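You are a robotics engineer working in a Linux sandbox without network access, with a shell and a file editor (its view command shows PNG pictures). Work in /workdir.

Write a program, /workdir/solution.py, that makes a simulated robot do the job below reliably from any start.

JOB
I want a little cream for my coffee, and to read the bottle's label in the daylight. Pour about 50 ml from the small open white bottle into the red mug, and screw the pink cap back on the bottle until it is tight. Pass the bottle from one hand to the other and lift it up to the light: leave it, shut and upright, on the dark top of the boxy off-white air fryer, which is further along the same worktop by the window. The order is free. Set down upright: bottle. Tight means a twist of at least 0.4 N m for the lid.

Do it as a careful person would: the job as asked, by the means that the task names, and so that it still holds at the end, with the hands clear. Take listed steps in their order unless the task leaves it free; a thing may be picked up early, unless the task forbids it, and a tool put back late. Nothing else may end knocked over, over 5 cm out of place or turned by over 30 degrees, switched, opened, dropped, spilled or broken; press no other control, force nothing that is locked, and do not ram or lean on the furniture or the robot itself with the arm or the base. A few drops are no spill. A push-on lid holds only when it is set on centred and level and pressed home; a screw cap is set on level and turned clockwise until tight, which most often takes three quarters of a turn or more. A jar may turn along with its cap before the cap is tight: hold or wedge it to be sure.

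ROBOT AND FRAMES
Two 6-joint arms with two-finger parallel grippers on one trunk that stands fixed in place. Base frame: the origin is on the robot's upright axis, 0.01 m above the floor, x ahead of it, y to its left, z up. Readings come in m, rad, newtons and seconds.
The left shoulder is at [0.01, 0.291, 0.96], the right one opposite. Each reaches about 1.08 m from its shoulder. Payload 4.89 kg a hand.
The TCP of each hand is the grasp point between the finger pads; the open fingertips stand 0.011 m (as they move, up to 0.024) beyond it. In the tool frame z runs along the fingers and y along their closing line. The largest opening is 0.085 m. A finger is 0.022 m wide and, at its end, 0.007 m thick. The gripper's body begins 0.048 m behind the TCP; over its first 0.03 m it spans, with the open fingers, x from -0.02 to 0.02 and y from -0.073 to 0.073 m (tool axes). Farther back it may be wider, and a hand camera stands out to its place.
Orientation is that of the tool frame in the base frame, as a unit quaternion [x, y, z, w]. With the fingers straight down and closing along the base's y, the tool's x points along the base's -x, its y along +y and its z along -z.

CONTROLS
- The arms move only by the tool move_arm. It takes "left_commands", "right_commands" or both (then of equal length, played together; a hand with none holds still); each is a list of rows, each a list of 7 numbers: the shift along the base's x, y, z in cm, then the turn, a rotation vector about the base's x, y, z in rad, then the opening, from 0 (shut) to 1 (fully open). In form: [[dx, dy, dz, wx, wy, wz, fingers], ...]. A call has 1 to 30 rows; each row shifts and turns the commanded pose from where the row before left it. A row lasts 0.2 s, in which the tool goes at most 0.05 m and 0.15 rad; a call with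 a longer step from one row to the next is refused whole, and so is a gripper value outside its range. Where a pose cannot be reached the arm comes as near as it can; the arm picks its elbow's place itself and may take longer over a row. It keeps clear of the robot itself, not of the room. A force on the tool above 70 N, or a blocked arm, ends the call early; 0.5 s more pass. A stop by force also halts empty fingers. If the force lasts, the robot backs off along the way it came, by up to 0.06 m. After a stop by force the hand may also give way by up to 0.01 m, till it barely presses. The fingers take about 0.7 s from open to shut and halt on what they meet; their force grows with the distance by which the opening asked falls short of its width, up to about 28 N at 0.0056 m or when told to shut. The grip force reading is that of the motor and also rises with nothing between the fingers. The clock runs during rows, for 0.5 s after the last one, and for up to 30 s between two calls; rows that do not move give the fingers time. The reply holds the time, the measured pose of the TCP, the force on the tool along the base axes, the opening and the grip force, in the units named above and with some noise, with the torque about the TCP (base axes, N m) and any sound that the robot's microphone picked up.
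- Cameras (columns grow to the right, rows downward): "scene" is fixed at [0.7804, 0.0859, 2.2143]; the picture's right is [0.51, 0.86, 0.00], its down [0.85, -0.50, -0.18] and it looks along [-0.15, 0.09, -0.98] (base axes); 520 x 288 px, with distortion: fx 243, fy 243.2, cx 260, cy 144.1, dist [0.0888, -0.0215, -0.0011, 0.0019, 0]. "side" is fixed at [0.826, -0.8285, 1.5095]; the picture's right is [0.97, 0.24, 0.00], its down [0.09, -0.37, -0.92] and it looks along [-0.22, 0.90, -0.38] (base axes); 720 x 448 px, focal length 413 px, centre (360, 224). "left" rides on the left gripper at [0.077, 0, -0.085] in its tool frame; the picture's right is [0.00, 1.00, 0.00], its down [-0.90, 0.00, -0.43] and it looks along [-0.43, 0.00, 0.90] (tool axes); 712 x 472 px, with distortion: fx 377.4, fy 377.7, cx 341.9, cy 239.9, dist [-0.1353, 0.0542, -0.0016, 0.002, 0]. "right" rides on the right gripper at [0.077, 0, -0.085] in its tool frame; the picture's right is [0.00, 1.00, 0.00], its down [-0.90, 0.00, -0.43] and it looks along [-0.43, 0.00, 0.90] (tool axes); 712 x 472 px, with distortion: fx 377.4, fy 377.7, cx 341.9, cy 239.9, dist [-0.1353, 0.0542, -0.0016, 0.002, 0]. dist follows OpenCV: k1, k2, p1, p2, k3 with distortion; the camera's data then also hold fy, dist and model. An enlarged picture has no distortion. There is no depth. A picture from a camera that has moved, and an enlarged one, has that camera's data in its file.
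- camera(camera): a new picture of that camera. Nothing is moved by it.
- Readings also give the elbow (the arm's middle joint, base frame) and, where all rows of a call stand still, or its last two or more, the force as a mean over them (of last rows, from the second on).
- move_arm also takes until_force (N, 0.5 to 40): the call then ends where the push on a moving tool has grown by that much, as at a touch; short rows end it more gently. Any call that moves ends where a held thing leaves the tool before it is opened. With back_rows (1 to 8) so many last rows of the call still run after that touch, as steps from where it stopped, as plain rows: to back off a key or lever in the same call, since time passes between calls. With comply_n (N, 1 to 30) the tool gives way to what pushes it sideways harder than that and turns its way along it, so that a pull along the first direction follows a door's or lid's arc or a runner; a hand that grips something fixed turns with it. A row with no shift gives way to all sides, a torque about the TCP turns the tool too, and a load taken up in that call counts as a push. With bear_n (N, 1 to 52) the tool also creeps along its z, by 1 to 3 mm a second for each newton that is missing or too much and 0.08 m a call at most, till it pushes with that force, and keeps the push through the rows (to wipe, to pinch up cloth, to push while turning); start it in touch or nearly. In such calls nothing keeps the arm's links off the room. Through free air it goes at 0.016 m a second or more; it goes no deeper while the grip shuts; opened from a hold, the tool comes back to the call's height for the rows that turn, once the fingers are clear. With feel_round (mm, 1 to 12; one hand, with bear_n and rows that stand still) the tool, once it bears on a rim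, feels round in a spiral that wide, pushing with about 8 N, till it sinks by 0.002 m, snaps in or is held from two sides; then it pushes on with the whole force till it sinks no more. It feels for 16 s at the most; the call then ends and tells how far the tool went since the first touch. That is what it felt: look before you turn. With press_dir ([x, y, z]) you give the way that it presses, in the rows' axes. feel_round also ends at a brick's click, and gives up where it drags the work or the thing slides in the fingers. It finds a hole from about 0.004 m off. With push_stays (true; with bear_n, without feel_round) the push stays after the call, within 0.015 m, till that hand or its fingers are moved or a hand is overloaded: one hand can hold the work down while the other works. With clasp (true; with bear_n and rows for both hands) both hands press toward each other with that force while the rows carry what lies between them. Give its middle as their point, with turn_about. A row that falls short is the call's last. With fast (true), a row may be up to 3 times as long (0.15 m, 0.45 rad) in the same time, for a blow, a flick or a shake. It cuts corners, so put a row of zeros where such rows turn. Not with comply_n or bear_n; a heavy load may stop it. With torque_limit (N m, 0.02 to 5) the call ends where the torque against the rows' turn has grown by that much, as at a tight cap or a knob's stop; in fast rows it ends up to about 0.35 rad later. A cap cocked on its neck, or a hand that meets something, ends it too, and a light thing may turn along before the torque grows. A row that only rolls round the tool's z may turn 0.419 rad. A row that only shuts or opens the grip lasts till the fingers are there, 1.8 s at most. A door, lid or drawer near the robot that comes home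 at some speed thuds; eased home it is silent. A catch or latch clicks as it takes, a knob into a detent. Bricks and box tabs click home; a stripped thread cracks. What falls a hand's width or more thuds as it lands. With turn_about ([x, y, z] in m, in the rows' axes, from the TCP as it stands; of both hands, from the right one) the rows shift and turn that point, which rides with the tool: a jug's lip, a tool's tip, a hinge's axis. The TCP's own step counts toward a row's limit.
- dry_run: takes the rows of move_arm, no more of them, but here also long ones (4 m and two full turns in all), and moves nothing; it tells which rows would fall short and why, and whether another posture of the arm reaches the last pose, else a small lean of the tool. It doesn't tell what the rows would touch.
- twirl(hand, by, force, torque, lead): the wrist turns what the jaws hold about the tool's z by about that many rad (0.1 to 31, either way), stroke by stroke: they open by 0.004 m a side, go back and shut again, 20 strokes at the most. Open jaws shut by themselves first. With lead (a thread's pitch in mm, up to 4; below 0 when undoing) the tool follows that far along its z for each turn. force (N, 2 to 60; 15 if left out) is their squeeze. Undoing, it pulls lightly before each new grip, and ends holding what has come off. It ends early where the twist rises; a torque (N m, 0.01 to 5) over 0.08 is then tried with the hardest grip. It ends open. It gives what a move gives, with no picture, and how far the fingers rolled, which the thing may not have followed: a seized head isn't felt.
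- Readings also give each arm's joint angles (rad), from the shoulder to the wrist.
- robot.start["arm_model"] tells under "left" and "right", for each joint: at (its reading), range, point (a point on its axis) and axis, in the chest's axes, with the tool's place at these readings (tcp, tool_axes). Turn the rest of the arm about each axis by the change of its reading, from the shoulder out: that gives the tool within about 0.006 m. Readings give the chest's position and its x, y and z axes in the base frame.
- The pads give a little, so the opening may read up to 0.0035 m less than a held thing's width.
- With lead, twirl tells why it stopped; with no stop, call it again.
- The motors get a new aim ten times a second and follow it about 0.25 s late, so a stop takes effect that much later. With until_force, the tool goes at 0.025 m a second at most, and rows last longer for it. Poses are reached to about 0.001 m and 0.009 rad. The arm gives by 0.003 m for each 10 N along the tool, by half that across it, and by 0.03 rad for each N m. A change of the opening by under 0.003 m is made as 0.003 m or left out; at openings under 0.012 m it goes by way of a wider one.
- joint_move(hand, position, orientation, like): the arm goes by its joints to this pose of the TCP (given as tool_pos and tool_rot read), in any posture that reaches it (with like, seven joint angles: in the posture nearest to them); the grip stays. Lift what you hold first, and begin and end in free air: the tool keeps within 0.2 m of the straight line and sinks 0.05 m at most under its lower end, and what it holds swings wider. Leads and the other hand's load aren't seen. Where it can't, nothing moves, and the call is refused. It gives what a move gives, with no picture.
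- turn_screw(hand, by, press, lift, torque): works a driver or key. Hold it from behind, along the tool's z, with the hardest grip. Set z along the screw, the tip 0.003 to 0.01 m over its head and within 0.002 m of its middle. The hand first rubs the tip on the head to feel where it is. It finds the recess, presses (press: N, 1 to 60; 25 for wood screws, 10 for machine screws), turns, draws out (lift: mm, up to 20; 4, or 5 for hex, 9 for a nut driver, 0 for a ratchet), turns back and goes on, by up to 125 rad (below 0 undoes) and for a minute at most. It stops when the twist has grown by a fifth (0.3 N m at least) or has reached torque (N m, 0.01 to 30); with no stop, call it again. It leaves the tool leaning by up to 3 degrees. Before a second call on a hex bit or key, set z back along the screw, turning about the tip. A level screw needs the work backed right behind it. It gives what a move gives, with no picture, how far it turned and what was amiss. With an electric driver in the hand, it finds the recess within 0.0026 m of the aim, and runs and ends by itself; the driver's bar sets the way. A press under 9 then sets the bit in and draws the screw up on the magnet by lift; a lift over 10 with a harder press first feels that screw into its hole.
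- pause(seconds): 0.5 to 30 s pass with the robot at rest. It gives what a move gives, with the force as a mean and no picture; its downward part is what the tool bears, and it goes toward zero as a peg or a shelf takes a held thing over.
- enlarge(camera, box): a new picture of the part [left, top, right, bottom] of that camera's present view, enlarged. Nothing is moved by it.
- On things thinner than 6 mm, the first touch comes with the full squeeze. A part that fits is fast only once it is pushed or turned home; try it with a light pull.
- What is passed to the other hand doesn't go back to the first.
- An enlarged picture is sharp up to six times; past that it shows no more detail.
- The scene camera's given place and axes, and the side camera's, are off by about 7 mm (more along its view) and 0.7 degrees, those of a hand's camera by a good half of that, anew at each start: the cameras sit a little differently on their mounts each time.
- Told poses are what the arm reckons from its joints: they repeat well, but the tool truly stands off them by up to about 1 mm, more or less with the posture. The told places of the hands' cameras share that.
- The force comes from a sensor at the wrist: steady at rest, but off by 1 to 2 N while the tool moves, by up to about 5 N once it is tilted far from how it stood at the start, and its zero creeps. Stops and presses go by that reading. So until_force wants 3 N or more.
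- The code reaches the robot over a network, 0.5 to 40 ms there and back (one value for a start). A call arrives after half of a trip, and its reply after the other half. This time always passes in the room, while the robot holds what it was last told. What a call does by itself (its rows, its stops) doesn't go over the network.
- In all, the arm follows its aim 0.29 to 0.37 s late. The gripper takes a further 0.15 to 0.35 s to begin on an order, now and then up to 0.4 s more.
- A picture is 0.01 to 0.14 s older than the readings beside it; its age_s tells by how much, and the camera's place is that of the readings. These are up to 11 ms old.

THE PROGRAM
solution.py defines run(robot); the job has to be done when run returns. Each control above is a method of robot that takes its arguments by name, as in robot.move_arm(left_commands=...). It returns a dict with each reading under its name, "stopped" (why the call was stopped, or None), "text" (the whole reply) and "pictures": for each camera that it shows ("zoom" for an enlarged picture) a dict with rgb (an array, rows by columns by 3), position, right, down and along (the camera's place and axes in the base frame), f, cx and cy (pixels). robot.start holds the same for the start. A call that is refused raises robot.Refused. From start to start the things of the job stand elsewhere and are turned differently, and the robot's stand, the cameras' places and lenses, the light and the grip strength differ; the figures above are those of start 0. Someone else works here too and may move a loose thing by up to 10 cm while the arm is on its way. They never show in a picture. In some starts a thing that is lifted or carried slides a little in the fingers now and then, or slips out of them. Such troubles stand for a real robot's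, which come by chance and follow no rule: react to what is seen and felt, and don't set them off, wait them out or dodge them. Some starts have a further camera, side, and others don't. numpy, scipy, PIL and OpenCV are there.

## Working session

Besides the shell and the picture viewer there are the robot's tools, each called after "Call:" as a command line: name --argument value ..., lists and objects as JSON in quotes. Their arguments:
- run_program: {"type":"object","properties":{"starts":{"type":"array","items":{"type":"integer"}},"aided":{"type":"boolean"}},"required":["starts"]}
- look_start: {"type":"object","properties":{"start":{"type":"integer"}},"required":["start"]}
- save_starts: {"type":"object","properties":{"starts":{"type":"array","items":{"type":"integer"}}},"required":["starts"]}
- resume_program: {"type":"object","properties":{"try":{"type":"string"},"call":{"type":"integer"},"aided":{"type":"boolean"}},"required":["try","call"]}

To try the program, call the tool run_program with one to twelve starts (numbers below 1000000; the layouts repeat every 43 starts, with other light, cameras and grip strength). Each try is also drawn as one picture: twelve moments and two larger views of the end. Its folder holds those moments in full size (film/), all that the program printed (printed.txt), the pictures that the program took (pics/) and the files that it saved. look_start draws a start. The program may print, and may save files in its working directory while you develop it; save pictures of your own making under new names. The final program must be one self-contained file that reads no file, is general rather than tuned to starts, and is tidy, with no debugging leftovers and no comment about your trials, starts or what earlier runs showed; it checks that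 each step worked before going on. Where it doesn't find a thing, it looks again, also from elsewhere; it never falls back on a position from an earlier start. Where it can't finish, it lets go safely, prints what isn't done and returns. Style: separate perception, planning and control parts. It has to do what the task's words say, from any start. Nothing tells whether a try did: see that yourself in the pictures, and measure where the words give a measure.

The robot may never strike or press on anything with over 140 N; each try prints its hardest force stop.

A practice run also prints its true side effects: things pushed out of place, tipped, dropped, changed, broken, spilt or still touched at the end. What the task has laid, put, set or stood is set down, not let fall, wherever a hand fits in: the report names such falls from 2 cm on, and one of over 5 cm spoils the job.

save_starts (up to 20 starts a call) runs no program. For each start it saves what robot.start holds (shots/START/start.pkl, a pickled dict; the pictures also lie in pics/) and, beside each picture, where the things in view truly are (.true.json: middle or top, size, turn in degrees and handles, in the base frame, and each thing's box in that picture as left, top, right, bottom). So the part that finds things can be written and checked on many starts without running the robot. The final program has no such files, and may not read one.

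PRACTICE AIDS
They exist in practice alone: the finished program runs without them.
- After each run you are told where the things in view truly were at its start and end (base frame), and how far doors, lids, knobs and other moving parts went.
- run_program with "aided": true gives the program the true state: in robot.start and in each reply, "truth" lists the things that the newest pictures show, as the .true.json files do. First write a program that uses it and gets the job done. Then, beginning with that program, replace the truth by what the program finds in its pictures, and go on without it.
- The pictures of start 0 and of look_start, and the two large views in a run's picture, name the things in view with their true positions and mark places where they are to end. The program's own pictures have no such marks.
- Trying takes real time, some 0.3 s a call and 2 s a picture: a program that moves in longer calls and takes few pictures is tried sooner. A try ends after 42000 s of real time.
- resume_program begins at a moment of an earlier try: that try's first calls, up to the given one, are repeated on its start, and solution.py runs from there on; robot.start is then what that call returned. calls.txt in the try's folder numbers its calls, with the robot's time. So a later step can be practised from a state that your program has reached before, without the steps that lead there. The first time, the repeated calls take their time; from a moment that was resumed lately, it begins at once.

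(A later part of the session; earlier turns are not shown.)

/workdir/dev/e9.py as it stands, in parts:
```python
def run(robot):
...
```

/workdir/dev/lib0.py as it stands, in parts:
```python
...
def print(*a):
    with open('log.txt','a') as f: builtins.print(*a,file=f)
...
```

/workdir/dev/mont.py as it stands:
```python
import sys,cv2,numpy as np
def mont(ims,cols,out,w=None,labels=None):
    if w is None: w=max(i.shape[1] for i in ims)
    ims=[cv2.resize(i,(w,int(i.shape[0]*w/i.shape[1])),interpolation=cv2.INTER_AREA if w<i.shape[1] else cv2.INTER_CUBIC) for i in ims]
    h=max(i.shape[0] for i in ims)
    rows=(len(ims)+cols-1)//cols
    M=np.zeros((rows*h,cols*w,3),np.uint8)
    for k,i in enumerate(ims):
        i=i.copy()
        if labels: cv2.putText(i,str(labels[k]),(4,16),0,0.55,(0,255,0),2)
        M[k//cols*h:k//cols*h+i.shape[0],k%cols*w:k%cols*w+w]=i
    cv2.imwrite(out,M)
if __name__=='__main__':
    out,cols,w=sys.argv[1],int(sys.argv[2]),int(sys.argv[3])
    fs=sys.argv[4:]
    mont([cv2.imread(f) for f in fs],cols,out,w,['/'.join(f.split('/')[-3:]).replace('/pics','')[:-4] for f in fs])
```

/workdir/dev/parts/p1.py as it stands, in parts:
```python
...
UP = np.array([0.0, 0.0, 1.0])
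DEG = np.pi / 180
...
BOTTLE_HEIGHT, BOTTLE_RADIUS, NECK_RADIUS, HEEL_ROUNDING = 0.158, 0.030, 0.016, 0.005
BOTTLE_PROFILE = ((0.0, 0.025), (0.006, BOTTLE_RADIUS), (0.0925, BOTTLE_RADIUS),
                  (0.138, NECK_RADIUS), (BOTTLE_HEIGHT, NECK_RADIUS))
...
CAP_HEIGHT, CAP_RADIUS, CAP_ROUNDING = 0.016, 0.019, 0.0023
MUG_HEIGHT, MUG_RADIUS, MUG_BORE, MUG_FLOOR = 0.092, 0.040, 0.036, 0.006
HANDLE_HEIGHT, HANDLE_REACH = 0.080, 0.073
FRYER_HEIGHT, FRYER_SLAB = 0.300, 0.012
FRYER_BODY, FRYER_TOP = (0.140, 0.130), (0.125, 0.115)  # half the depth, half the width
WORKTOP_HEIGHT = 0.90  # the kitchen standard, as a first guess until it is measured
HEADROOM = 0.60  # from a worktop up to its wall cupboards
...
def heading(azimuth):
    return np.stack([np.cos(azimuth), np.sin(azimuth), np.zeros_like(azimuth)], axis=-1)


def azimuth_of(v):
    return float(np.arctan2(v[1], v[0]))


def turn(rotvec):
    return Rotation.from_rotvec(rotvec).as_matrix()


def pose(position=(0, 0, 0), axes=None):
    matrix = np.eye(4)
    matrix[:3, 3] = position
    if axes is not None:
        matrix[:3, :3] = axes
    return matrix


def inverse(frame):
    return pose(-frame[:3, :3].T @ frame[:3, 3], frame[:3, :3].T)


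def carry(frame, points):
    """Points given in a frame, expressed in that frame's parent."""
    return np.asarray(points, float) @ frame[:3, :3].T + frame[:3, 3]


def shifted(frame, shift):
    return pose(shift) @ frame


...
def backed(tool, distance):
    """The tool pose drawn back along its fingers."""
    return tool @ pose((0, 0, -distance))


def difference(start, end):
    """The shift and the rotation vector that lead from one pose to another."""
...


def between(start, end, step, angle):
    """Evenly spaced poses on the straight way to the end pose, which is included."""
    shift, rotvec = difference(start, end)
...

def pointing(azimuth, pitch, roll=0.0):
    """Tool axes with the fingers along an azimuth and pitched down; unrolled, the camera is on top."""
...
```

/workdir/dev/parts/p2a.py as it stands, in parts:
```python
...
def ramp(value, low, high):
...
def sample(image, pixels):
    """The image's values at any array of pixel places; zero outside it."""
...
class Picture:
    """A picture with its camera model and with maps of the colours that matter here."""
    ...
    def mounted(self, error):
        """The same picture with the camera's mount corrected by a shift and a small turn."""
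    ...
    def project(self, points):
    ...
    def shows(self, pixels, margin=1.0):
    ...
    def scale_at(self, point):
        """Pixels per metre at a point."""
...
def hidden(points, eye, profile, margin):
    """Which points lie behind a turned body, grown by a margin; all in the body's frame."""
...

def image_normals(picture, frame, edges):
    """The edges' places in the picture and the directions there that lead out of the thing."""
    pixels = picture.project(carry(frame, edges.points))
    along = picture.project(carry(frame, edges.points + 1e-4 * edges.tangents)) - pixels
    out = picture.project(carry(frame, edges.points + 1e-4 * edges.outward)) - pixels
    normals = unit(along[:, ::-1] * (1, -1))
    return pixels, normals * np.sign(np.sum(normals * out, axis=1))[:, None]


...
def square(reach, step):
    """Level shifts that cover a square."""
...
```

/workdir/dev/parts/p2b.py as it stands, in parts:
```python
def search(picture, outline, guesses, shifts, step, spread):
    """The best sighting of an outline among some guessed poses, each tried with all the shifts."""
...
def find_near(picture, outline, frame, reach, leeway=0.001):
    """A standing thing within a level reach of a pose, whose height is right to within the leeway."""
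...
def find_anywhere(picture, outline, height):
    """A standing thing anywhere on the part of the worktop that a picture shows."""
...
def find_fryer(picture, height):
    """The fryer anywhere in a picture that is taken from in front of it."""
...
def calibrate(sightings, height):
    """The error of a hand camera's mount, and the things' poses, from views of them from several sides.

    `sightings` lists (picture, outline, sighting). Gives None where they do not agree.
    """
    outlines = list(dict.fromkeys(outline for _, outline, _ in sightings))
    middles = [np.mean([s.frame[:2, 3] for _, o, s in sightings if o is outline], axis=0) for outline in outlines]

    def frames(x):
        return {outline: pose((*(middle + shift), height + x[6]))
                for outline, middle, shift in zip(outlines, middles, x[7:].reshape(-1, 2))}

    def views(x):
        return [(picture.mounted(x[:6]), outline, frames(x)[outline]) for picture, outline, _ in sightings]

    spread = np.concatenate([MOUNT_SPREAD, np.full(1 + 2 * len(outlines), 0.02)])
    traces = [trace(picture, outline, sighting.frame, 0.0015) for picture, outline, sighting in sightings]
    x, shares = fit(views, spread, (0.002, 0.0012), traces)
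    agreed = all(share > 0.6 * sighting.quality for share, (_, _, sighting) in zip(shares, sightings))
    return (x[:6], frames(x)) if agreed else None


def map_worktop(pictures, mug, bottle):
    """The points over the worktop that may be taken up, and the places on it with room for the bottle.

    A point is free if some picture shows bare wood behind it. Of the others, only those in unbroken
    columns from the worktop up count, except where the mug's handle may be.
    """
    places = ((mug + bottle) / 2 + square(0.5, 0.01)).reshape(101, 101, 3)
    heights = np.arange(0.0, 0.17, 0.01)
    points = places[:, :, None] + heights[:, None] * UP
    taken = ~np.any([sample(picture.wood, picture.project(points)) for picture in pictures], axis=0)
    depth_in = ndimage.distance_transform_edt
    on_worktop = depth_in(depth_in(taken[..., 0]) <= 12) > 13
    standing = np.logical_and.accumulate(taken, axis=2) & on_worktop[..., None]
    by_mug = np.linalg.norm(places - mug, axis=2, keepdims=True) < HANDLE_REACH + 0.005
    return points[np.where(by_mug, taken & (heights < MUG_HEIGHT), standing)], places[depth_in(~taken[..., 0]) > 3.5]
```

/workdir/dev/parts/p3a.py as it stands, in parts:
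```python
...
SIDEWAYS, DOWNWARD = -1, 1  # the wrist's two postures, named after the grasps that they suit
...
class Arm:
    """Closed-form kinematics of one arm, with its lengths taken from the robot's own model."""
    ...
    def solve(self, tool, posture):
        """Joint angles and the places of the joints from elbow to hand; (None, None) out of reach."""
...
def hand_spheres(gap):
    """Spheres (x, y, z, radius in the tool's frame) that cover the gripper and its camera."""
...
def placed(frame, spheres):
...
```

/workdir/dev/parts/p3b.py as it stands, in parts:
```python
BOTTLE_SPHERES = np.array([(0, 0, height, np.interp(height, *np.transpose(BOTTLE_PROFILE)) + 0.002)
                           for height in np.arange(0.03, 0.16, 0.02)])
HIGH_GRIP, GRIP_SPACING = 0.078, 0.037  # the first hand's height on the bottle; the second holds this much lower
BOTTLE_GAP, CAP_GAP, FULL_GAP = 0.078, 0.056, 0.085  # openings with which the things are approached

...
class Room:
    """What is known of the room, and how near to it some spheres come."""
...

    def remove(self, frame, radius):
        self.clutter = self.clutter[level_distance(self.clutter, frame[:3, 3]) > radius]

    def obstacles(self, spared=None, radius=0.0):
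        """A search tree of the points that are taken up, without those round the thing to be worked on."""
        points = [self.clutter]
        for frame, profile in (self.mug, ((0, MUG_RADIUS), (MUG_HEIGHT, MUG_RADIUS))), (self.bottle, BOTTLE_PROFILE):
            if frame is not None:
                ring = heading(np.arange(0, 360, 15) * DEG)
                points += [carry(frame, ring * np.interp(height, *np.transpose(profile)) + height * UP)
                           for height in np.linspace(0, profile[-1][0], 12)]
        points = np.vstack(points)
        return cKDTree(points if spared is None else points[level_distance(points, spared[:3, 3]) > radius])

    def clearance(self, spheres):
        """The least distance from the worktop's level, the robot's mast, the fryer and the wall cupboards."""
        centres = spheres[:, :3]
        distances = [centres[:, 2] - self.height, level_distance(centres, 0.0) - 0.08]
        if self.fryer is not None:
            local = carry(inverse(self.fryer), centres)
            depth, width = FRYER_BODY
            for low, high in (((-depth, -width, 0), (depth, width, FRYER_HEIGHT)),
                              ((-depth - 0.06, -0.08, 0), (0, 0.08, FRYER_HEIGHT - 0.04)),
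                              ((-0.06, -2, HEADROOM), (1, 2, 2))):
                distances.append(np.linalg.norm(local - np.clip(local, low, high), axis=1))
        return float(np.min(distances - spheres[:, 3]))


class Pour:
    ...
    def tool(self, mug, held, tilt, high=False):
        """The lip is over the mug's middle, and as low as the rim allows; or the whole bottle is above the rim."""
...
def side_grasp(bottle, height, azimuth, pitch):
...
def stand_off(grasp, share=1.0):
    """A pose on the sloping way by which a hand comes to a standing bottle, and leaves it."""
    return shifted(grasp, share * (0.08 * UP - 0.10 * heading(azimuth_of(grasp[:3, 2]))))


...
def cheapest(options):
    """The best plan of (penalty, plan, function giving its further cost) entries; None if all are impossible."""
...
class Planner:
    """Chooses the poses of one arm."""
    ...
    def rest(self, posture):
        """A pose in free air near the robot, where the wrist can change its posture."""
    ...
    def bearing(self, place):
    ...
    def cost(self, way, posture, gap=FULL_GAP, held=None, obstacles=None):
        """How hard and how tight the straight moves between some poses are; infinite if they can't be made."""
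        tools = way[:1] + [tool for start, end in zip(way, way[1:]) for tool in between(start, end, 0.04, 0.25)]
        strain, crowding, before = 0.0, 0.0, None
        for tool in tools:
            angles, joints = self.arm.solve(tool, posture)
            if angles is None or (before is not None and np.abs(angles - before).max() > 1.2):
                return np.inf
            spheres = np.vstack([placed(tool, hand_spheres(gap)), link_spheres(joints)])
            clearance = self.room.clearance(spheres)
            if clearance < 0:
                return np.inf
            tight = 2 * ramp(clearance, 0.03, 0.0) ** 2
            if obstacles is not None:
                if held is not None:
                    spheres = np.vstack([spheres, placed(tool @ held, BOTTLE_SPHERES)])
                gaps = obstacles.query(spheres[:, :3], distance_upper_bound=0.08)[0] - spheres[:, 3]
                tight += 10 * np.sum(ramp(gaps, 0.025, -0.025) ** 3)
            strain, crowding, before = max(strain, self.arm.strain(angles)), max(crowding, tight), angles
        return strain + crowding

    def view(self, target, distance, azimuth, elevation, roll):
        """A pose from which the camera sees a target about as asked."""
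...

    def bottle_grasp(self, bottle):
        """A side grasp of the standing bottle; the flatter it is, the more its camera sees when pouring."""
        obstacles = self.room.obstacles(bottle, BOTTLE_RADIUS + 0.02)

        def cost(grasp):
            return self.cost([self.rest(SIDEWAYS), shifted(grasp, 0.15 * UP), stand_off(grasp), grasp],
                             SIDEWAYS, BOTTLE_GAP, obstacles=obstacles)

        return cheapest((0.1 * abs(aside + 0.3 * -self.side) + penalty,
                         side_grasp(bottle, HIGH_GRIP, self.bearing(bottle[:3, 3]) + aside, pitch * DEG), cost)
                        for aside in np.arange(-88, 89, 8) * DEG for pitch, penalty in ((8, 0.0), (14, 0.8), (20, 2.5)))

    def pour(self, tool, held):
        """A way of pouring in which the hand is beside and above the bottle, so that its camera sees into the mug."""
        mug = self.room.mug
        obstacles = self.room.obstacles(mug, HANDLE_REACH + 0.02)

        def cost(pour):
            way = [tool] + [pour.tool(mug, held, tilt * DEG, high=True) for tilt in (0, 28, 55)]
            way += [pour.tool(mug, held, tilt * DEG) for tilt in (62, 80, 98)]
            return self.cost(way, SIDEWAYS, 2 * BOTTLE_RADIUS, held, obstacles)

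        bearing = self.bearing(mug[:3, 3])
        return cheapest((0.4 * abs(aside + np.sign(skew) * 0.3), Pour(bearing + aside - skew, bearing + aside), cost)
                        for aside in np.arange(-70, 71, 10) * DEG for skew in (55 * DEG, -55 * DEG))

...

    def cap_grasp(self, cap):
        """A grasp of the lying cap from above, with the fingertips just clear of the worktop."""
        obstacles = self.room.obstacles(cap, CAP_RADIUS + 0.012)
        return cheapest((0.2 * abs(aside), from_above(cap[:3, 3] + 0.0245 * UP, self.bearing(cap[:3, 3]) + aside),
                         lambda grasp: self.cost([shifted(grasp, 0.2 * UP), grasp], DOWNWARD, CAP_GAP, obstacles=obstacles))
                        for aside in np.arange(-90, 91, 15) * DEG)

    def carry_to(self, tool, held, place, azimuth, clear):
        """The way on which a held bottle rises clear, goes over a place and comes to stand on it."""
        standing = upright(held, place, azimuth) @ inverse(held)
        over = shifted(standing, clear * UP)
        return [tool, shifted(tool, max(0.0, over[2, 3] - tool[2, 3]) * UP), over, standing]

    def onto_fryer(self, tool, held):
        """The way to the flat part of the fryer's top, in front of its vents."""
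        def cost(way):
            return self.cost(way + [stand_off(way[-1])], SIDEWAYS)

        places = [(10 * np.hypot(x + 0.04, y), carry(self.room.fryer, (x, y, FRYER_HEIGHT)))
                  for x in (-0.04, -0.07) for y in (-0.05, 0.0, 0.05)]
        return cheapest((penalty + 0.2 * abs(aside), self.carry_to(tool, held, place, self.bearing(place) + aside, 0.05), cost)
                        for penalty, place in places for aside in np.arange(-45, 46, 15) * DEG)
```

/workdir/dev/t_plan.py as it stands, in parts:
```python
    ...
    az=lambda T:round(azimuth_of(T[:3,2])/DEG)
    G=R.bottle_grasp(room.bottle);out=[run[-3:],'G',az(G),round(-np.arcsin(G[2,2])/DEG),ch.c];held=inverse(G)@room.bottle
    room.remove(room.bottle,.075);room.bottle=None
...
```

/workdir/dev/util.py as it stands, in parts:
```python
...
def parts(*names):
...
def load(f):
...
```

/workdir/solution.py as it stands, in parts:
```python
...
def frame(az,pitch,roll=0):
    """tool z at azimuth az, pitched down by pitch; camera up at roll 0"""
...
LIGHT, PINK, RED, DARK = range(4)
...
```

```bash
cd /workdir && python3 - <<'E'
s=open('dev/parts/p3b.py').read()
a=s.index('    def cap_grasp');b=s.index('    def carry_to')
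s=s[:a]+'''    def cap_grasp(self, cap):
        """A grasp of the lying cap with the fingertips just clear of the worktop, slanted only if need be."""
        obstacles = self.room.obstacles(cap, CAP_RADIUS + 0.012)

        def grasp(aside, slant):
            pads = cap[:3, 3] + (0.004 + 0.005 * np.cos(slant) + 0.011 * np.sin(slant)) * UP
            return backed(pose(pads, pointing(self.bearing(pads) + aside, np.pi / 2 - slant, np.pi)), CAP_BEYOND_TCP)

        def cost(tool):
            return self.cost([self.rest(DOWNWARD), *self.over(tool), tool], DOWNWARD, CAP_GAP, obstacles=obstacles)

        return cheapest((0.2 * abs(aside) + 6 * slant, grasp(aside, slant), cost)
                        for aside in np.arange(-90, 91, 15) * DEG for slant in np.array([0, 15, 30]) * DEG)

    def over(self, tool):
        """The two poses by which the hand comes down to a grasp from above."""
        return [shifted(tool, 0.13 * UP - 0.08 * heading(self.bearing(tool[:3, 3]))), shifted(tool, 0.05 * UP)]

'''+s[b:]
s=s.replace("BOTTLE_GAP, CAP_GAP,","CAP_BEYOND_TCP = 0.015  # the cap is held at the very tips of the fingers\nBOTTLE_GAP, CAP_GAP,",1)
s=s.replace("np.transpose(BOTTLE_PROFILE)) + 0.002)\n                           for height in np.arange(0.03, 0.16, 0.02)])","np.transpose(BOTTLE_PROFILE)))\n                           for height in np.arange(0.031, 0.16, 0.02)])")
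s=s.replace('''"""The least distance from the worktop's level''','''"""Each sphere's distance from the worktop's level''').replace("return float(np.min(distances - spheres[:, 3]))","return np.min(distances, axis=0) - spheres[:, 3]")
s=s.replace('''            clearance = self.room.clearance(spheres)
            if clearance < 0:
                return np.inf
            tight = 2 * ramp(clearance, 0.03, 0.0) ** 2
            if obstacles is not None:
                if held is not None:
                    spheres = np.vstack([spheres, placed(tool @ held, BOTTLE_SPHERES)])
''','''            if held is not None:
                spheres = np.vstack([spheres, placed(tool @ held, BOTTLE_SPHERES)])
            clearance = self.room.clearance(spheres)
            if clearance.min() < 0:
                return np.inf
            tight = 10 * np.sum(ramp(clearance, 0.025, -0.025) ** 3)
            if obstacles is not None:
''')
open('dev/parts/p3b.py','w').write(s)
E
python3 dev/t_plan.py
```

```text
431 G 9 8 0.0 P -60 -5 0.0 M [0.54 0.  ] 0.23 C 31 1.4 F (2, array([-0.07,  0.  ]), np.float64(0.05)) edge -0.212 0.3s
433 G -21 14 0.7 P -63 -8 0.0 M [0.54 0.  ] 0.03 C 22 0.93 F (-11, array([-0.07,  0.  ]), np.float64(0.09)) edge -0.252 0.4s
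436 G -46 8 0.0 P -130 -75 0.0 M [0.54 0.  ] 0.23 C -29 0.93 F None edge -0.218 0.3s
437 G 61 8 0.81 P -59 -4 0.0 M [0.54 0.  ] 0.23 C 30 0.93 F (-4, array([-0.07,  0.  ]), np.float64(0.05)) edge -0.212 0.4s
439 G -19 8 0.4 P -68 -13 0.0 M [0.54 0.  ] 0.23 C 20 0.93 F (-12, array([-0.07, -0.  ]), np.float64(0.04)) edge -0.163 0.3s
442 G -6 8 0.0 P -88 -33 0.03 M [0.58 0.  ] 0.31 C 18 0.93 F (-16, array([-0.07, -0.  ]), np.float64(0.06)) edge -0.207 0.3s
445 G -21 8 0.16 P -70 -15 0.0 M [0.58 0.  ] 0.27 C 19 0.93 F (-17, array([-0.07, -0.  ]), np.float64(0.07)) edge -0.216 0.3s
449 G -52 14 7.55 P -64 -9 0.09 M [0.54 0.  ] 0.03 C 22 0.93 F (-15, array([-0.07,  0.  ]), np.float64(0.05)) edge -0.215 0.5s
453 G 26 8 0.0 P -72 -17 0.0 M [0.54 0.  ] 0.23 C 20 0.93 F (-16, array([-0.07,  0.  ]), np.float64(0.06)) edge -0.2 0.3s
458 G 18 8 1.01 P -69 -14 0.0 M [0.54 0.  ] 0.23 C 21 0.93 F (-13, array([-0.07, -0.  ]), np.float64(0.06)) edge -0.211 0.4s
463 G 9 8 0.0 P -71 -16 0.06 M [0.54 0.  ] 0.23 C 31 0.93 F (-1, array([-0.07, -0.  ]), np.float64(0.05)) edge -0.205 0.3s
469 G -12 8 0.56 P -60 -5 0.0 M [0.58 0.  ] 0.26 C 26 0.93 F (-8, array([-0.07,  0.  ]), np.float64(0.06)) edge -0.207 0.3s
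[-0.04 -0.32  0.    1.55  1.23  1.57 -0.04] 0.0
[-0.21 -0.35  0.    1.78 -0.77 -1.02 -0.36] 0.0
[-0.04 -0.32  0.    1.55  1.23  1.57 -0.04] 0.0
[-0.21 -0.35  0.    1.78 -0.77 -1.02 -0.36] 0.0
```

```bash
cd /workdir && cat > /tmp/t.py <<'E'
import sys;sys.path.insert(0,'dev')
from util import *
g=parts('p1','p2a','p2b','p3a','p3b');globals().update({k:v for k,v in g.items() if not k.startswith('__')})
S=pickle.load(open('shots/0/start.pkl','rb'));run='runs/013_start449'
D=[load(f) for f in sorted(glob.glob(run+'/x*.png')) if 'lol' not in f]
e,F=pickle.load(open(run+'/cal.pk','rb'));room=Room();room.bottle,room.mug,room.cap=F.values();room.height=room.mug[2,3]
room.clutter,room.bare=map_worktop([Picture(d['cam']).mounted(e) for d in D],room.mug[:3,3],room.bottle[:3,3])
R=Planner(Arm(S,'right'),room);ob=room.obstacles(room.bottle,.05)
for p in (8,14,20):
  for az in (-45,-52,-58,-64,-70,-76,60,70,80):
    G=side_grasp(room.bottle,.078,az*DEG,p*DEG);q,_=R.arm.solve(G,-1);sp=placed(G,hand_spheres(.07));d=ob.query(sp[:,:3])[0]-sp[:,3]
    print(p,az,None if q is None else q[4:].round(2),round(d.min(),3),d.argmin(),[round(R.cost(w,-1,.07,obstacles=ob),1) for w in ([G],[stand_off(G),G],[shifted(G,.12*UP),G],[R.rest(-1),shifted(G,.12*UP)])])
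E
python3 /tmp/t.py
```

```text
8 -45 [ 0.18 -2.66  0.27] -0.011 4 [np.float64(8.3), np.float64(8.9), np.float64(8.3), 0.0]
8 -52 [ 0.   -2.79  0.39] -0.004 3 [np.float64(6.7), np.float64(10.4), np.float64(6.7), 0.4]
8 -58 [-0.24 -2.89  0.58] -0.008 2 [np.float64(11.9), inf, np.float64(11.9), 2.7]
8 -64 None -0.017 16 [inf, inf, inf, inf]
8 -70 None -0.016 16 [inf, inf, inf, inf]
8 -76 [ 4.32 -2.96  2.24] -0.006 16 [inf, inf, inf, inf]
8 60 [-0.2  -0.21 -0.71] -0.038 16 [np.float64(70.9), inf, np.float64(70.9), 1.7]
8 70 None -0.036 16 [inf, inf, inf, inf]
8 80 [ 4.41 -0.23 -2.5 ] -0.019 15 [inf, inf, inf, inf]
14 -45 [-0.09 -2.61  0.44] -0.012 4 [np.float64(8.7), np.float64(8.8), np.float64(8.7), 0.0]
14 -52 [-0.3  -2.73  0.61] -0.006 3 [np.float64(5.9), np.float64(7.1), np.float64(5.9), 0.1]
14 -58 [-0.57 -2.82  0.83] -0.006 2 [np.float64(6.2), inf, np.float64(6.2), 0.7]
14 -64 [-0.94 -2.88  1.15] -0.007 2 [np.float64(7.8), inf, inf, inf]
14 -70 None -0.004 2 [inf, inf, inf, inf]
14 -76 [ 4.46 -2.88  1.97] -0.0 2 [np.float64(5.8), inf, inf, inf]
14 60 [-0.5  -0.3  -0.95] -0.035 16 [np.float64(58.3), inf, np.float64(58.3), 0.7]
14 70 [-1.14 -0.24 -1.61] -0.034 17 [np.float64(57.4), inf, inf, inf]
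14 80 [ 4.59 -0.3  -2.21] -0.021 16 [np.float64(30.8), np.float64(30.8), np.float64(30.8), inf]
20 -45 [-0.31 -2.55  0.57] -0.009 4 [np.float64(7.3), np.float64(7.3), np.float64(7.3), 0.0]
20 -52 [-0.52 -2.66  0.76] -0.006 3 [np.float64(5.5), np.float64(5.7), np.float64(5.5), 0.0]
20 -58 [-0.77 -2.73  0.97] -0.006 2 [np.float64(5.3), inf, np.float64(6.1), 0.9]
20 -64 [-1.07 -2.77  1.24] -0.008 2 [np.float64(6.6), inf, inf, inf]
20 -70 None -0.005 2 [inf, inf, inf, inf]
20 -76 [ 4.51 -2.78  1.83] -0.001 2 [np.float64(4.3), inf, inf, inf]
20 60 [-0.68 -0.39 -1.07] -0.032 17 [np.float64(48.9), inf, np.float64(48.9), 0.1]
20 70 [-1.15 -0.35 -1.56] -0.035 16 [np.float64(51.2), inf, inf, inf]
20 80 [ 4.69 -0.39 -2.03] -0.024 16 [np.float64(31.3), np.float64(31.3), np.float64(31.3), inf]
```

```bash
cd /workdir && python3 - <<'E'
s=open('dev/parts/p2b.py').read()
a=s.index('def map_worktop')
s=s[:a]+'''def turned_by_handle(pictures, mug):
    """The mug's pose with its x toward the handle: where all the pictures show red."""
    frames = [mug @ pose(axes=turn(azimuth * UP)) for azimuth in np.arange(0, 360, 4) * DEG]
    points = np.array([carry(frame, HANDLE_LINE) for frame in frames])
    red = [np.where(picture.shows(picture.project(points)), sample(picture.colours, picture.project(points))[..., RED], 0.5)
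           for picture in pictures]
    return frames[np.log(np.add(red, 0.1)).sum(axis=(0, 2)).argmax()]


def map_worktop(pictures, middle):
    """The points over the worktop that may be taken up, and the places on it with room for the bottle.

    A point is free if some picture shows bare wood behind it, or behind a point under it.
    """
    places = (middle + square(0.5, 0.01)).reshape(101, 101, 3)
    points = places[:, :, None] + np.arange(0.0, 0.17, 0.01)[:, None] * UP
    taken = ~np.any([sample(picture.wood, picture.project(points)) for picture in pictures], axis=0)
    cells_into = ndimage.distance_transform_edt
    on_worktop = cells_into(cells_into(taken[..., 0]) <= 12) > 14
    standing = np.logical_and.accumulate(taken, axis=2) & on_worktop[..., None]
    return points[standing], places[cells_into(~taken[..., 0]) > 3.5]


def find_held(picture, tool, held):
    """The bottle in a hand, where it may have slid along itself or tipped about the closing line."""
    guesses = [tool @ pose(axes=turn((0, tip, 0))) @ held @ pose(slide * UP)
               for tip in np.arange(-15, 16, 5) * DEG for slide in np.arange(-0.06, 0.031, 0.015)]
    shifts = square(0.007, 0.002) @ np.array([(tool @ held)[:3, 2], tool[:3, 2], tool[:3, 1]])
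    return search(picture, bottle_outline, guesses, shifts, 0.002, np.repeat([0.005, 0.06], 3))


'''
open('dev/parts/p2b.py','w').write(s)
s=open('dev/parts/p1.py').read()
s=s.replace("HANDLE_HEIGHT, HANDLE_REACH = 0.080, 0.073\n","HANDLE_HEIGHT, HANDLE_REACH = 0.080, 0.073\nHANDLE_LINE = np.array([(0.05, 0, 0.073), (0.056, 0, 0.073), (0.063, 0, 0.071), (0.067, 0, 0.062),\n                        (0.067, 0, 0.05), (0.067, 0, 0.038)])\n")
open('dev/parts/p1.py','w').write(s)
s=open('dev/parts/p3b.py').read()
s=s.replace("        points = [self.clutter]\n","        points = [self.clutter] + [carry(self.mug, HANDLE_LINE + (0.004, side, 0.004)) for side in (-0.005, 0.005)]\n")
s=s.replace("(0.08 * UP - 0.10 *","(0.09 * UP - 0.06 *")
a=s.index('    def bottle_grasp');b=s.index('    def pour(')
s=s[:a]+'''    def bottle_grasp(self, bottle):
        """A side grasp of the standing bottle; the flatter it is, the more its camera sees when pouring."""
        obstacles = self.room.obstacles(bottle, BOTTLE_RADIUS + 0.01)

        def cost(grasp):
            way = [self.rest(SIDEWAYS), shifted(grasp.tool, CARRY_HEIGHT * UP), stand_off(grasp.tool), grasp.tool]
            return self.cost(way, SIDEWAYS, grasp.gap, obstacles=obstacles)

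        ahead = self.bearing(bottle[:3, 3]) + 0.2 * self.side
        return cheapest((0.1 * abs(aside) + steep + narrow,
                         Grasp(side_grasp(bottle, HIGH_GRIP, ahead + aside, pitch * DEG), gap), cost)
                        for aside in np.arange(-70, 71, 5) * DEG for pitch, steep in ((8, 0.0), (14, 0.8), (20, 3.0))
                        for gap, narrow in ((0.080, 0.0), (0.068, 0.5)))

'''+s[b:]
s=s.replace("BOTTLE_GAP, CAP_GAP, FULL_GAP = 0.078, 0.056, 0.085  # openings with which the things are approached","CAP_GAP, FULL_GAP = 0.056, 0.085\nCARRY_HEIGHT = 0.12\nGrasp = namedtuple(\"Grasp\", \"tool gap\")")
s=s.replace("10 * np.hypot(x + 0.04, y)","40 * np.hypot(x + 0.04, y)")
open('dev/parts/p3b.py','w').write(s)
s=open('dev/t_plan.py').read()
s=s.replace("room.clutter,room.bare=map_worktop([Picture(d['cam']).mounted(e) for d in D],room.mug[:3,3],room.bottle[:3,3])","PP=[Picture(d['cam']).mounted(e) for d in D];room.clutter,room.bare=map_worktop(PP,room.bottle[:3,3]);room.mug=turned_by_handle(PP,room.mug);room.remove(room.mug,.085);room.remove(room.bottle,.05);he=round((azimuth_of(room.mug[:3,0])/DEG-T['red mug']['yaw']+90+180)%360-180)")
s=s.replace("G=R.bottle_grasp(room.bottle);out=[run[-3:],","G,gap=R.bottle_grasp(room.bottle);out=[run[-3:],he,gap,")
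open('dev/t_plan.py','w').write(s)
E
python3 dev/t_plan.py | cut -c1-150
```

```text
431 149 0.08 G 13 8 0.0 P -60 -5 0.0 M [0.54 0.  ] 0.23 C 31 1.4 F (2, array([-0.04,  0.  ]), np.float64(0.48)) edge -0.212 0.3s
433 0 0.08 G -22 14 0.51 P 87 32 0.0 M [0.54 0.  ] 0.03 C 22 0.93 F (-10, array([-0.04,  0.  ]), np.float64(0.52)) edge -0.252 0.6s
436 1 0.08 G -45 8 0.0 P -130 -75 0.0 M [0.54 0.  ] 0.23 C -29 0.93 F None edge -0.218 0.3s
437 -1 0.08 G 47 8 0.0 P -59 -4 0.0 M [0.54 0.  ] 0.23 C 30 0.93 F (-3, array([-0.04,  0.  ]), np.float64(0.49)) edge -0.209 0.3s
439 -3 0.08 G -19 8 0.3 P -68 -13 0.0 M [0.54 0.  ] 0.23 C 20 0.93 F (-12, array([-0.04,  0.  ]), np.float64(0.48)) edge -0.164 0.3s
442 -1 0.08 G -1 8 0.0 P -88 -33 0.06 M [0.58 0.  ] 0.31 C 18 0.93 F (-15, array([-0.04,  0.  ]), np.float64(0.5)) edge -0.207 0.3s
445 -2 0.08 G -20 8 0.1 P -70 -15 0.0 M [0.58 0.  ] 0.27 C 19 0.93 F (-17, array([-0.04,  0.  ]), np.float64(0.5)) edge -0.217 0.3s
449 -2 0.068 G -55 14 3.65 P -64 -9 0.25 M [0.54 0.  ] 0.03 C 22 0.93 F (-14, array([-0.04,  0.  ]), np.float64(0.49)) edge -0.216 0.9s
453 -1 0.08 G 26 8 0.0 P -72 -17 0.0 M [0.54 0.  ] 0.23 C 20 0.93 F (-15, array([-0.04,  0.  ]), np.float64(0.5)) edge -0.2 0.2s
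458 -2 0.08 G 26 8 0.07 P -69 -14 0.0 M [0.54 0.  ] 0.23 C 21 0.93 F (-12, array([-0.04, -0.  ]), np.float64(0.49)) edge -0.21 0.3s
463 2 0.08 G 13 8 0.0 P -71 -16 0.06 M [0.54 0.  ] 0.23 C 31 0.93 F (-1, array([-0.04,  0.  ]), np.float64(0.49)) edge -0.204 0.3s
469 -2 0.08 G -6 8 0.82 P -60 -5 0.0 M [0.58 0.  ] 0.26 C 26 0.93 F (-7, array([-0.04,  0.  ]), np.float64(0.49)) edge -0.209 0.5s
[-0.04 -0.32  0.    1.55  1.23  1.57 -0.04] 0.0
[-0.21 -0.35  0.    1.78 -0.77 -1.02 -0.36] 0.0
[-0.04 -0.32  0.    1.55  1.23  1.57 -0.04] 0.0
[-0.21 -0.35  0.    1.78 -0.77 -1.02 -0.36] 0.0
```

```bash
cd /workdir && python3 - <<'E'
s=open('dev/parts/p2b.py').read()
a=s.index('def turned_by_handle');b=s.index('def map_worktop')
s=s[:a]+'''def turned_by_handle(pictures, mug):
    """The mug's pose with its x toward the handle: where the pictures show red beside its body."""
    turns = [pose(axes=turn(azimuth * UP)) for azimuth in np.arange(0, 360, 4) * DEG]
    points = np.vstack([carry(frame, HANDLE_LINE) for frame in turns])
    votes = np.zeros(len(points))
    for picture in pictures:
        eye, pixels = carry(inverse(mug), picture.eye), picture.project(carry(mug, points))
        beside = ~hidden(points, eye, MUG_PROFILE, 0.002) & ~hidden(points, 2 * points - eye, MUG_PROFILE, 0.002)
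        votes += (sample(picture.colours, pixels)[:, RED] - 0.2) * beside * picture.shows(pixels)
    return mug @ turns[votes.reshape(len(turns), -1).sum(axis=1).argmax()]


'''+s[b:]
open('dev/parts/p2b.py','w').write(s)
s=open('dev/parts/p1.py').read()
s=s.replace("HANDLE_HEIGHT, HANDLE_REACH","MUG_PROFILE = ((0.0, MUG_RADIUS), (MUG_HEIGHT, MUG_RADIUS))\nHANDLE_HEIGHT, HANDLE_REACH")
open('dev/parts/p1.py','w').write(s)
s=open('dev/parts/p3b.py').read()
s=s.replace("((0, MUG_RADIUS), (MUG_HEIGHT, MUG_RADIUS))","MUG_PROFILE")
open('dev/parts/p3b.py','w').write(s)
E
python3 dev/t_plan.py | cut -c1-40
cat > dev/parts/p4a.py <<'E'
# ======================================================================================
# Control: the hands, and the steps of the job
# ======================================================================================

SEEN = 0.5  # the least quality of a sighting that is believed


class Trouble(Exception):
    """A step did not work."""


class Hand:
    """One hand: its readings, its moves and its camera."""

    def __init__(self, robot, readings, side, room):
        self.robot, self.readings, self.side = robot, readings, side
        self.plan = Planner(Arm(robot.start, side), room)
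        self.opening = 1.0
        self.mount_error = np.zeros(6)
        self.held = None  # the pose of what it holds, in the tool's frame

    def reading(self, name):
        return np.array(self.readings[f"{self.side}_{name}"], float)

    @property
    def tool(self):
        return pose(self.reading("tool_pos"), Rotation.from_quat(self.reading("tool_rot")).as_matrix())

    @property
    def load(self):
        return self.tool @ self.held

    @property
    def posture(self):
        return DOWNWARD if self.reading("joint angles")[5] > 0 else SIDEWAYS

    def grips(self, radius):
        return self.opening == 0 and -0.006 < self.reading("finger_gap") - 2 * radius < 0.003

    def call(self, control, **arguments):
        """Use a control and keep its readings; gives the reason if it was stopped."""
        try:
            reply = getattr(self.robot, control)(**arguments)
        except self.robot.Refused as refusal:
            raise Trouble(f"the robot refused a {control} call: {refusal}") from None
        self.readings.update(reply)
        return reply.get("stopped")

    def play(self, tools, **options):
        """Go to each pose in one row; gives the reason if that was stopped."""
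        steps = [difference(start, end) for start, end in zip([self.tool, *tools], tools)]
        rows = [[*(100 * shift).tolist(), *rotvec.tolist(), self.opening] for shift, rotvec in steps]
        for first in range(0, len(rows), 30):
            stopped = self.call("move_arm", **{f"{self.side}_commands": rows[first:first + 30]}, **options)
            if stopped:
                return stopped
        return None

    def go(self, *way, step=0.035, angle=0.12):
        """Go through free air along straight lines, and make sure of having arrived."""
        tools = [self.tool]
        for end in way:
            tools += between(tools[-1], end, step, angle)
        stopped = self.play(tools[1:])
        shift, rotvec = difference(self.tool, way[-1])
        if stopped or np.linalg.norm(shift) > 0.006 or np.linalg.norm(rotvec) > 0.05:
            raise Trouble(f"the {self.side} hand did not arrive: {stopped or 'the pose is out of its reach'}")

    def fingers(self, gap):
        self.opening = min(gap / FULL_GAP, 1.0)
        self.play([self.tool] * 2)

    def settled(self, name):
        """The force or the torque, at rest."""
        self.call("pause", seconds=0.5)
        return self.reading(name)

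    def rest(self, posture=None):
        """Go to the resting pose, and there change to the wrist posture asked for."""
        self.go(self.plan.rest(self.posture))
        if posture not in (None, self.posture):
            tool = self.plan.rest(posture)
            stopped = self.call("joint_move", hand=self.side, position=tool[:3, 3].tolist(),
                                orientation=Rotation.from_matrix(tool[:3, :3]).as_quat().tolist(),
                                like=self.plan.arm.solve(tool, posture)[0].tolist())
            if stopped or self.posture != posture:
                raise Trouble(f"the {self.side} wrist did not turn over")

    def look(self):
        self.call("camera", camera=self.side)
        return Picture(self.readings["pictures"][self.side]).mounted(self.mount_error)

    def look_closer(self, picture, point, radius):
        """An enlarged picture of the surroundings of a point."""
        middle, half = picture.project(point), radius * picture.scale_at(point)
        low = np.clip(middle - half, 0, picture.size - 60)
        high = np.clip(middle + half, low + 60, picture.size)
        self.call("enlarge", camera=self.side, box=[int(edge) for edge in (*low, *high)])
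        return Picture(self.readings["pictures"]["zoom"]).mounted(self.mount_error)

    def views(self, target, distance, azimuth, directions):
        """Pictures of a target from each (aside, elevation, roll) in degrees that the arm can manage."""
        for aside, elevation, roll in np.multiply(directions, DEG):
            tool = self.plan.view(target, distance, azimuth + aside, elevation, roll)
            if tool is not None:
                if self.posture != DOWNWARD or self.plan.cost([self.tool, tool], DOWNWARD) > 5:
                    self.rest(DOWNWARD)
                self.go(tool, step=0.045, angle=0.14)
                yield self.look()


E
cat > dev/parts/p4b.py <<'E'
class Job:
    """The steps of the job. The right hand is on the mug's side, the left one on the fryer's."""

    def __init__(self, robot):
        readings = dict(robot.start)
        self.room = Room()
        self.right, self.left = (Hand(robot, readings, side, self.room) for side in ("right", "left"))
        self.holder = None  # the hand that has the bottle

    # ---- finding the things

    def locate_fryer(self):
        room, hand = self.room, self.left
        for bearing in np.array([15, -25, 50, 0, -40]) * DEG:
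            lookout = 0.82 * heading(bearing) + (room.height + 0.22) * UP
            for picture in hand.views(lookout, 0.55, bearing, [(-8, 38, 180)]):
                sighting = find_fryer(picture, room.height)
                if sighting.quality > 0.75:
                    room.fryer = sighting.frame
                    hand.rest()
                    return
        raise Trouble("the air fryer was not found")

    def survey(self):
        """Find bottle, cap and mug, measure the worktop and the camera's mount, and map what else is there."""
        room, hand = self.room, self.right
        lookouts = [0.76 * heading(bearing * DEG) + room.height * UP for bearing in (-14, -55, 15, -35, -14, -70)]
        for lookout in ([] if room.mug is None else [room.mug[:3, 3]]) + lookouts:
            for overview in hand.views(lookout + 0.05 * UP, 0.56, azimuth_of(lookout) + 6 * DEG, [(0, 54, 180)]):
                sightings = [find_anywhere(overview, outline, room.height) for outline in LOOSE_THINGS]
                places = [sighting.frame[:3, 3] for sighting in sightings if sighting.quality > 0.8 * SEEN]
                if places and self.survey_closely((np.min(places, axis=0) + np.max(places, axis=0)) / 2, overview):
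                    return
        raise Trouble("the bottle, its cap and the mug were not all found")

    def survey_closely(self, middle, overview):
        room, hand = self.room, self.right
        pictures = list(hand.views(middle + 0.05 * UP, 0.38, azimuth_of(middle) + 10 * DEG,
                                   [(-20, 50, 260), (0, 32, 180), (25, 70, 100)]))
        sightings = [(picture, outline, find_anywhere(picture, outline, room.height))
                     for picture in pictures for outline in LOOSE_THINGS]
        error, frames = calibrate([entry for entry in sightings if entry[2].quality > SEEN], room.height)
        if len(frames) < len(LOOSE_THINGS) or len(pictures) < 2:
            return False
        hand.mount_error = error
        pictures = [picture.mounted(error) for picture in (overview, *pictures)]
        room.furnish(frames[bottle_outline], frames[cap_outline], turned_by_handle(pictures, frames[mug_outline]),
                     *map_worktop(pictures, frames[bottle_outline][:3, 3]))
        return True

    # ---- the bottle in the hand

    def pick_bottle(self, hand):
        """Grasp the bottle and lift it clear, starting over if it has been moved or slips."""
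        room = self.room
        for _ in range(5):
            grasp = hand.plan.bottle_grasp(room.bottle)
            if grasp is None:
                raise Trouble("the bottle is out of reach")
            hand.opening = grasp.gap / FULL_GAP
            hand.rest(SIDEWAYS)
            hand.go(stand_off(grasp.tool, 1.5), stand_off(grasp.tool))
            if self.close_in(hand, inverse(room.bottle) @ grasp.tool) and self.lift_off(hand, grasp.gap):
                return
            hand.go(stand_off(grasp.tool, 1.5))
            self.survey()
        raise Trouble("the bottle could not be picked up")

    def close_in(self, hand, grip):
        """Bring the open fingers round the bottle in stages; False if it is not where it was."""
        for share in (0.6, 0.0, None):
            sighting = find_near(hand.look(), bottle_outline, self.room.bottle, 0.012)
            if sighting.quality < 0.8 * SEEN:
                return False
            self.room.bottle = pose((*sighting.frame[:2, 3], self.room.height))
            if share is not None:
                hand.go(stand_off(self.room.bottle @ grip, share), step=0.015)
        return np.linalg.norm(difference(hand.tool, self.room.bottle @ grip)[0]) < 0.005

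    def lift_off(self, hand, gap):
        grasp = hand.tool
        hand.fingers(0.0)
        hand.held, self.holder = inverse(grasp) @ self.room.bottle, hand
        for height in (0.015, CARRY_HEIGHT):
            hand.go(shifted(grasp, height * UP), step=0.015)
            self.check_hold()
        self.room.bottle = None
        return True

    def check_hold(self, picture=None):
        """See how the bottle sits in the fingers now."""
        hand = self.holder
        sighting = find_held(picture or hand.look(), hand.tool, hand.held)
        if sighting.quality > 0.6 * SEEN:
            hand.held = inverse(hand.tool) @ sighting.frame


E
python3 - <<'E'
s=open('/workdir/dev/parts/p3b.py').read()
s=s.replace('''    def remove(self''','''    def furnish(self, bottle, cap, mug, clutter, bare):
        """Take over a survey. Bottle and mug are known by their shapes, so they don't count as clutter."""
        self.bottle, self.cap, self.mug, self.clutter, self.bare = bottle, cap, mug, clutter, bare
        self.height = self.fryer[2, 3] = mug[2, 3]
        self.remove(bottle, BOTTLE_RADIUS + 0.02)
        self.remove(mug, HANDLE_REACH + 0.012)

    def remove(self''')
open('/workdir/dev/parts/p3b.py','w').write(s)
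s=open('/workdir/dev/parts/p2b.py').read()
s=s.replace("Gives None where they do not agree.","No poses are given where they do not agree.").replace("return (x[:6], frames(x)) if agreed else None","return x[:6], frames(x) if agreed else {}")
s=s.replace('''    outlines = list(dict''','''    if not sightings:
        return np.zeros(6), {}
    outlines = list(dict''')
open('/workdir/dev/parts/p2b.py','w').write(s)
s=open('/workdir/dev/parts/p2a.py').read()
s=s.replace("def image_normals","LOOSE_THINGS = (bottle_outline, cap_outline, mug_outline)\n\n\ndef image_normals")
open('/workdir/dev/parts/p2a.py','w').write(s)
E
cat > dev/dbg.py <<'E'

# ---- development logging (not part of the final program)
import pickle as _pk, time as _tm, traceback as _tb
_S={'n':0,'t':0,'truth':{},'call':0}
def LOG(*a):
    with open('log.txt','a') as f: print(f"[{_S['call']}|{_S['t']:.1f}]",*a,file=f)
def _f(x):
    if isinstance(x,Sighting): return f"q={x.quality:.2f} {_f(x.frame)}"
    if isinstance(x,np.ndarray) and x.shape==(4,4): return f"{np.round(x[:3,3]*1000,1).tolist()} z{np.round(x[:3,2],3).tolist()}"
    if isinstance(x,np.ndarray): return str(np.round(x,4).tolist()) if x.size<12 else str(x.shape)
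    if isinstance(x,float): return f"{x:.4f}"
    if isinstance(x,(tuple,list)): return '('+', '.join(_f(v) for v in x[:6])+')'
    if isinstance(x,dict): return _f(list(x.values()))
    if callable(x): return getattr(x,'__name__','')[:-8]
    return x.side if isinstance(x,Hand) else '' if isinstance(x,(Picture,Job)) else str(x)
def _wrap(fn,name,enter=False):
    def w(*a,**k):
        if enter: LOG('>>',name)
        try: r=fn(*a,**k)
        except Trouble as e: LOG('!!',name,e);raise
        if not enter or r is not None: LOG(name,*[_f(v) for v in a if callable(v)],'->',_f(r))
        return r
    return w
for _n in list(globals()):
    if _n.startswith(('find_','gauge_')) and _n!='find_anywhere' or _n=='calibrate': globals()[_n]=_wrap(globals()[_n],_n)
for _c in [v for k,v in list(globals().items()) if k in ('Job','Pouring','Capping','Scout')]:
    for _n,_v in list(vars(_c).items()):
        if callable(_v) and not _n.startswith('_') and _n not in('check_hold',): setattr(_c,_n,_wrap(_v,_n,True))
_call=Hand.call
def _lc(self,control,**a):
    _S['call']+=1;r=_call(self,control,**a);R=self.readings;_S['t']=R['time_s']
    if r: LOG('STOP',self.side,control,r)
    if control in('camera','enlarge'):
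        k='zoom' if control=='enlarge' else a['camera'];pc=R['pictures'][k];n=f"x{_S['call']:03d}_{a['camera']}{'Z'*(k=='zoom')}"
        cv2.imwrite(n+'.png',np.asarray(pc['rgb'])[:,:,::-1])
        _pk.dump(dict(cam={k:v for k,v in pc.items() if k!='rgb'},reply={k:v for k,v in R.items() if k not in('pictures','arm_model')},error=self.mount_error,held=self.held,tool=self.tool,room={k:v for k,v in vars(self.plan.room).items() if k not in('clutter','bare')}),open(n+'.pkl','wb'))
    for t in R.get('truth',[]):
        if t['name'] in('cream bottle','lid','red mug') and control in('camera','enlarge','pause'):
            v=(t['centre'],t['tilt'])
            if _S['truth'].get(t['name'])!=v: _S['truth'][t['name']]=v;LOG('   T',t['name'],*v)
    if control=='pause' or set(a)-{'left_commands','right_commands','camera','box','hand','position','orientation','like'}:
        LOG('   F',self.side,control,R[self.side+'_tool_pos'],R[self.side+'_force'],R[self.side+'_torque'],R[self.side+'_finger_gap'],R[self.side+'_joint angles'][6])
    return r
Hand.call=_lc
E
cat > dev/e10.py <<'E'
def run(robot):
    j=Job(robot);h=j.right;h.rest();j.locate_fryer();j.survey();j.pick_bottle(h);room=j.room
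    P=h.plan.pour(h.tool,h.held);LOG('pour',azimuth_of(P.toward)/DEG,P.hand_azimuth/DEG)
    h.go(*[P.tool(room.mug,h.held,t*DEG,True) for t in (0,28,55)])
    pic=h.look();j.check_hold(pic);s=find_near(pic,mug_outline,room.mug,.03)
    if s.quality<.3:return
    h.go(P.tool(room.mug,h.held,62*DEG),step=.015);pic=h.look();j.check_hold(pic);s=find_near(pic,mug_outline,room.mug,.01)
    def F(): h.call('pause',seconds=.5);return h.readings['time_s'],h.reading('mean force')[2]
    tot=0;t=64;rate=0;tl=None
    for i in range(50):
        if rate<2.5:
            t+=2;h.go(P.tool(room.mug,h.held,t*DEG));a=F()
            if tl: tot+=rate*(a[0]-tl)
        else:a=b
        if rate or i%4==0:pic=h.look();h.look_closer(pic,room.mug[:3,3]+.05*UP,.06);j.check_hold(pic)
        F();b=F();r=(b[1]-a[1])*101/(b[0]-a[0]);rate=r if r>1.2 or tot>5 else 0;tot+=rate*(b[0]-a[0]);tl=b[0]
        LOG('POUR',t,round(r,1),round(tot,1),b[1])
        if tot>48 or t>96:break
    h.go(P.tool(room.mug,h.held,(t-14)*DEG))
    for i in range(2):pic=h.look();h.look_closer(pic,room.mug[:3,3]+.05*UP,.06);h.call('pause',seconds=2)
    h.go(P.tool(room.mug,h.held,55*DEG,True));pic=h.look();h.look_closer(pic,room.mug[:3,3]+.05*UP,.06)
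E
cat dev/parts/p*.py dev/dbg.py dev/e10.py > solution.py; python3 -c "import solution"
```

```text
431 1 0.08 G 13 8 0.0 P -60 -5 0.0 M [0.
433 0 0.08 G -22 14 0.51 P 87 32 0.0 M [
436 1 0.08 G -45 8 0.0 P -130 -75 0.0 M 
437 -1 0.08 G 47 8 0.0 P -59 -4 0.0 M [0
439 1 0.08 G -19 8 0.31 P -68 -13 0.0 M 
442 -1 0.08 G -1 8 0.0 P -88 -33 0.06 M 
445 -2 0.08 G -20 8 0.1 P -70 -15 0.0 M 
449 -2 0.068 G -55 14 3.65 P -64 -9 0.25
453 -1 0.08 G 26 8 0.0 P -72 -17 0.0 M [
458 2 0.08 G 26 8 0.07 P -69 -14 0.0 M [
463 2 0.08 G 13 8 0.0 P -71 -16 0.06 M [
469 2 0.08 G -6 8 0.86 P -60 -5 0.0 M [0
[-0.04 -0.32  0.    1.55  1.23  1.57 -0.
[-0.21 -0.35  0.    1.78 -0.77 -1.02 -0.
[-0.04 -0.32  0.    1.55  1.23  1.57 -0.
[-0.21 -0.35  0.    1.78 -0.77 -1.02 -0.
```

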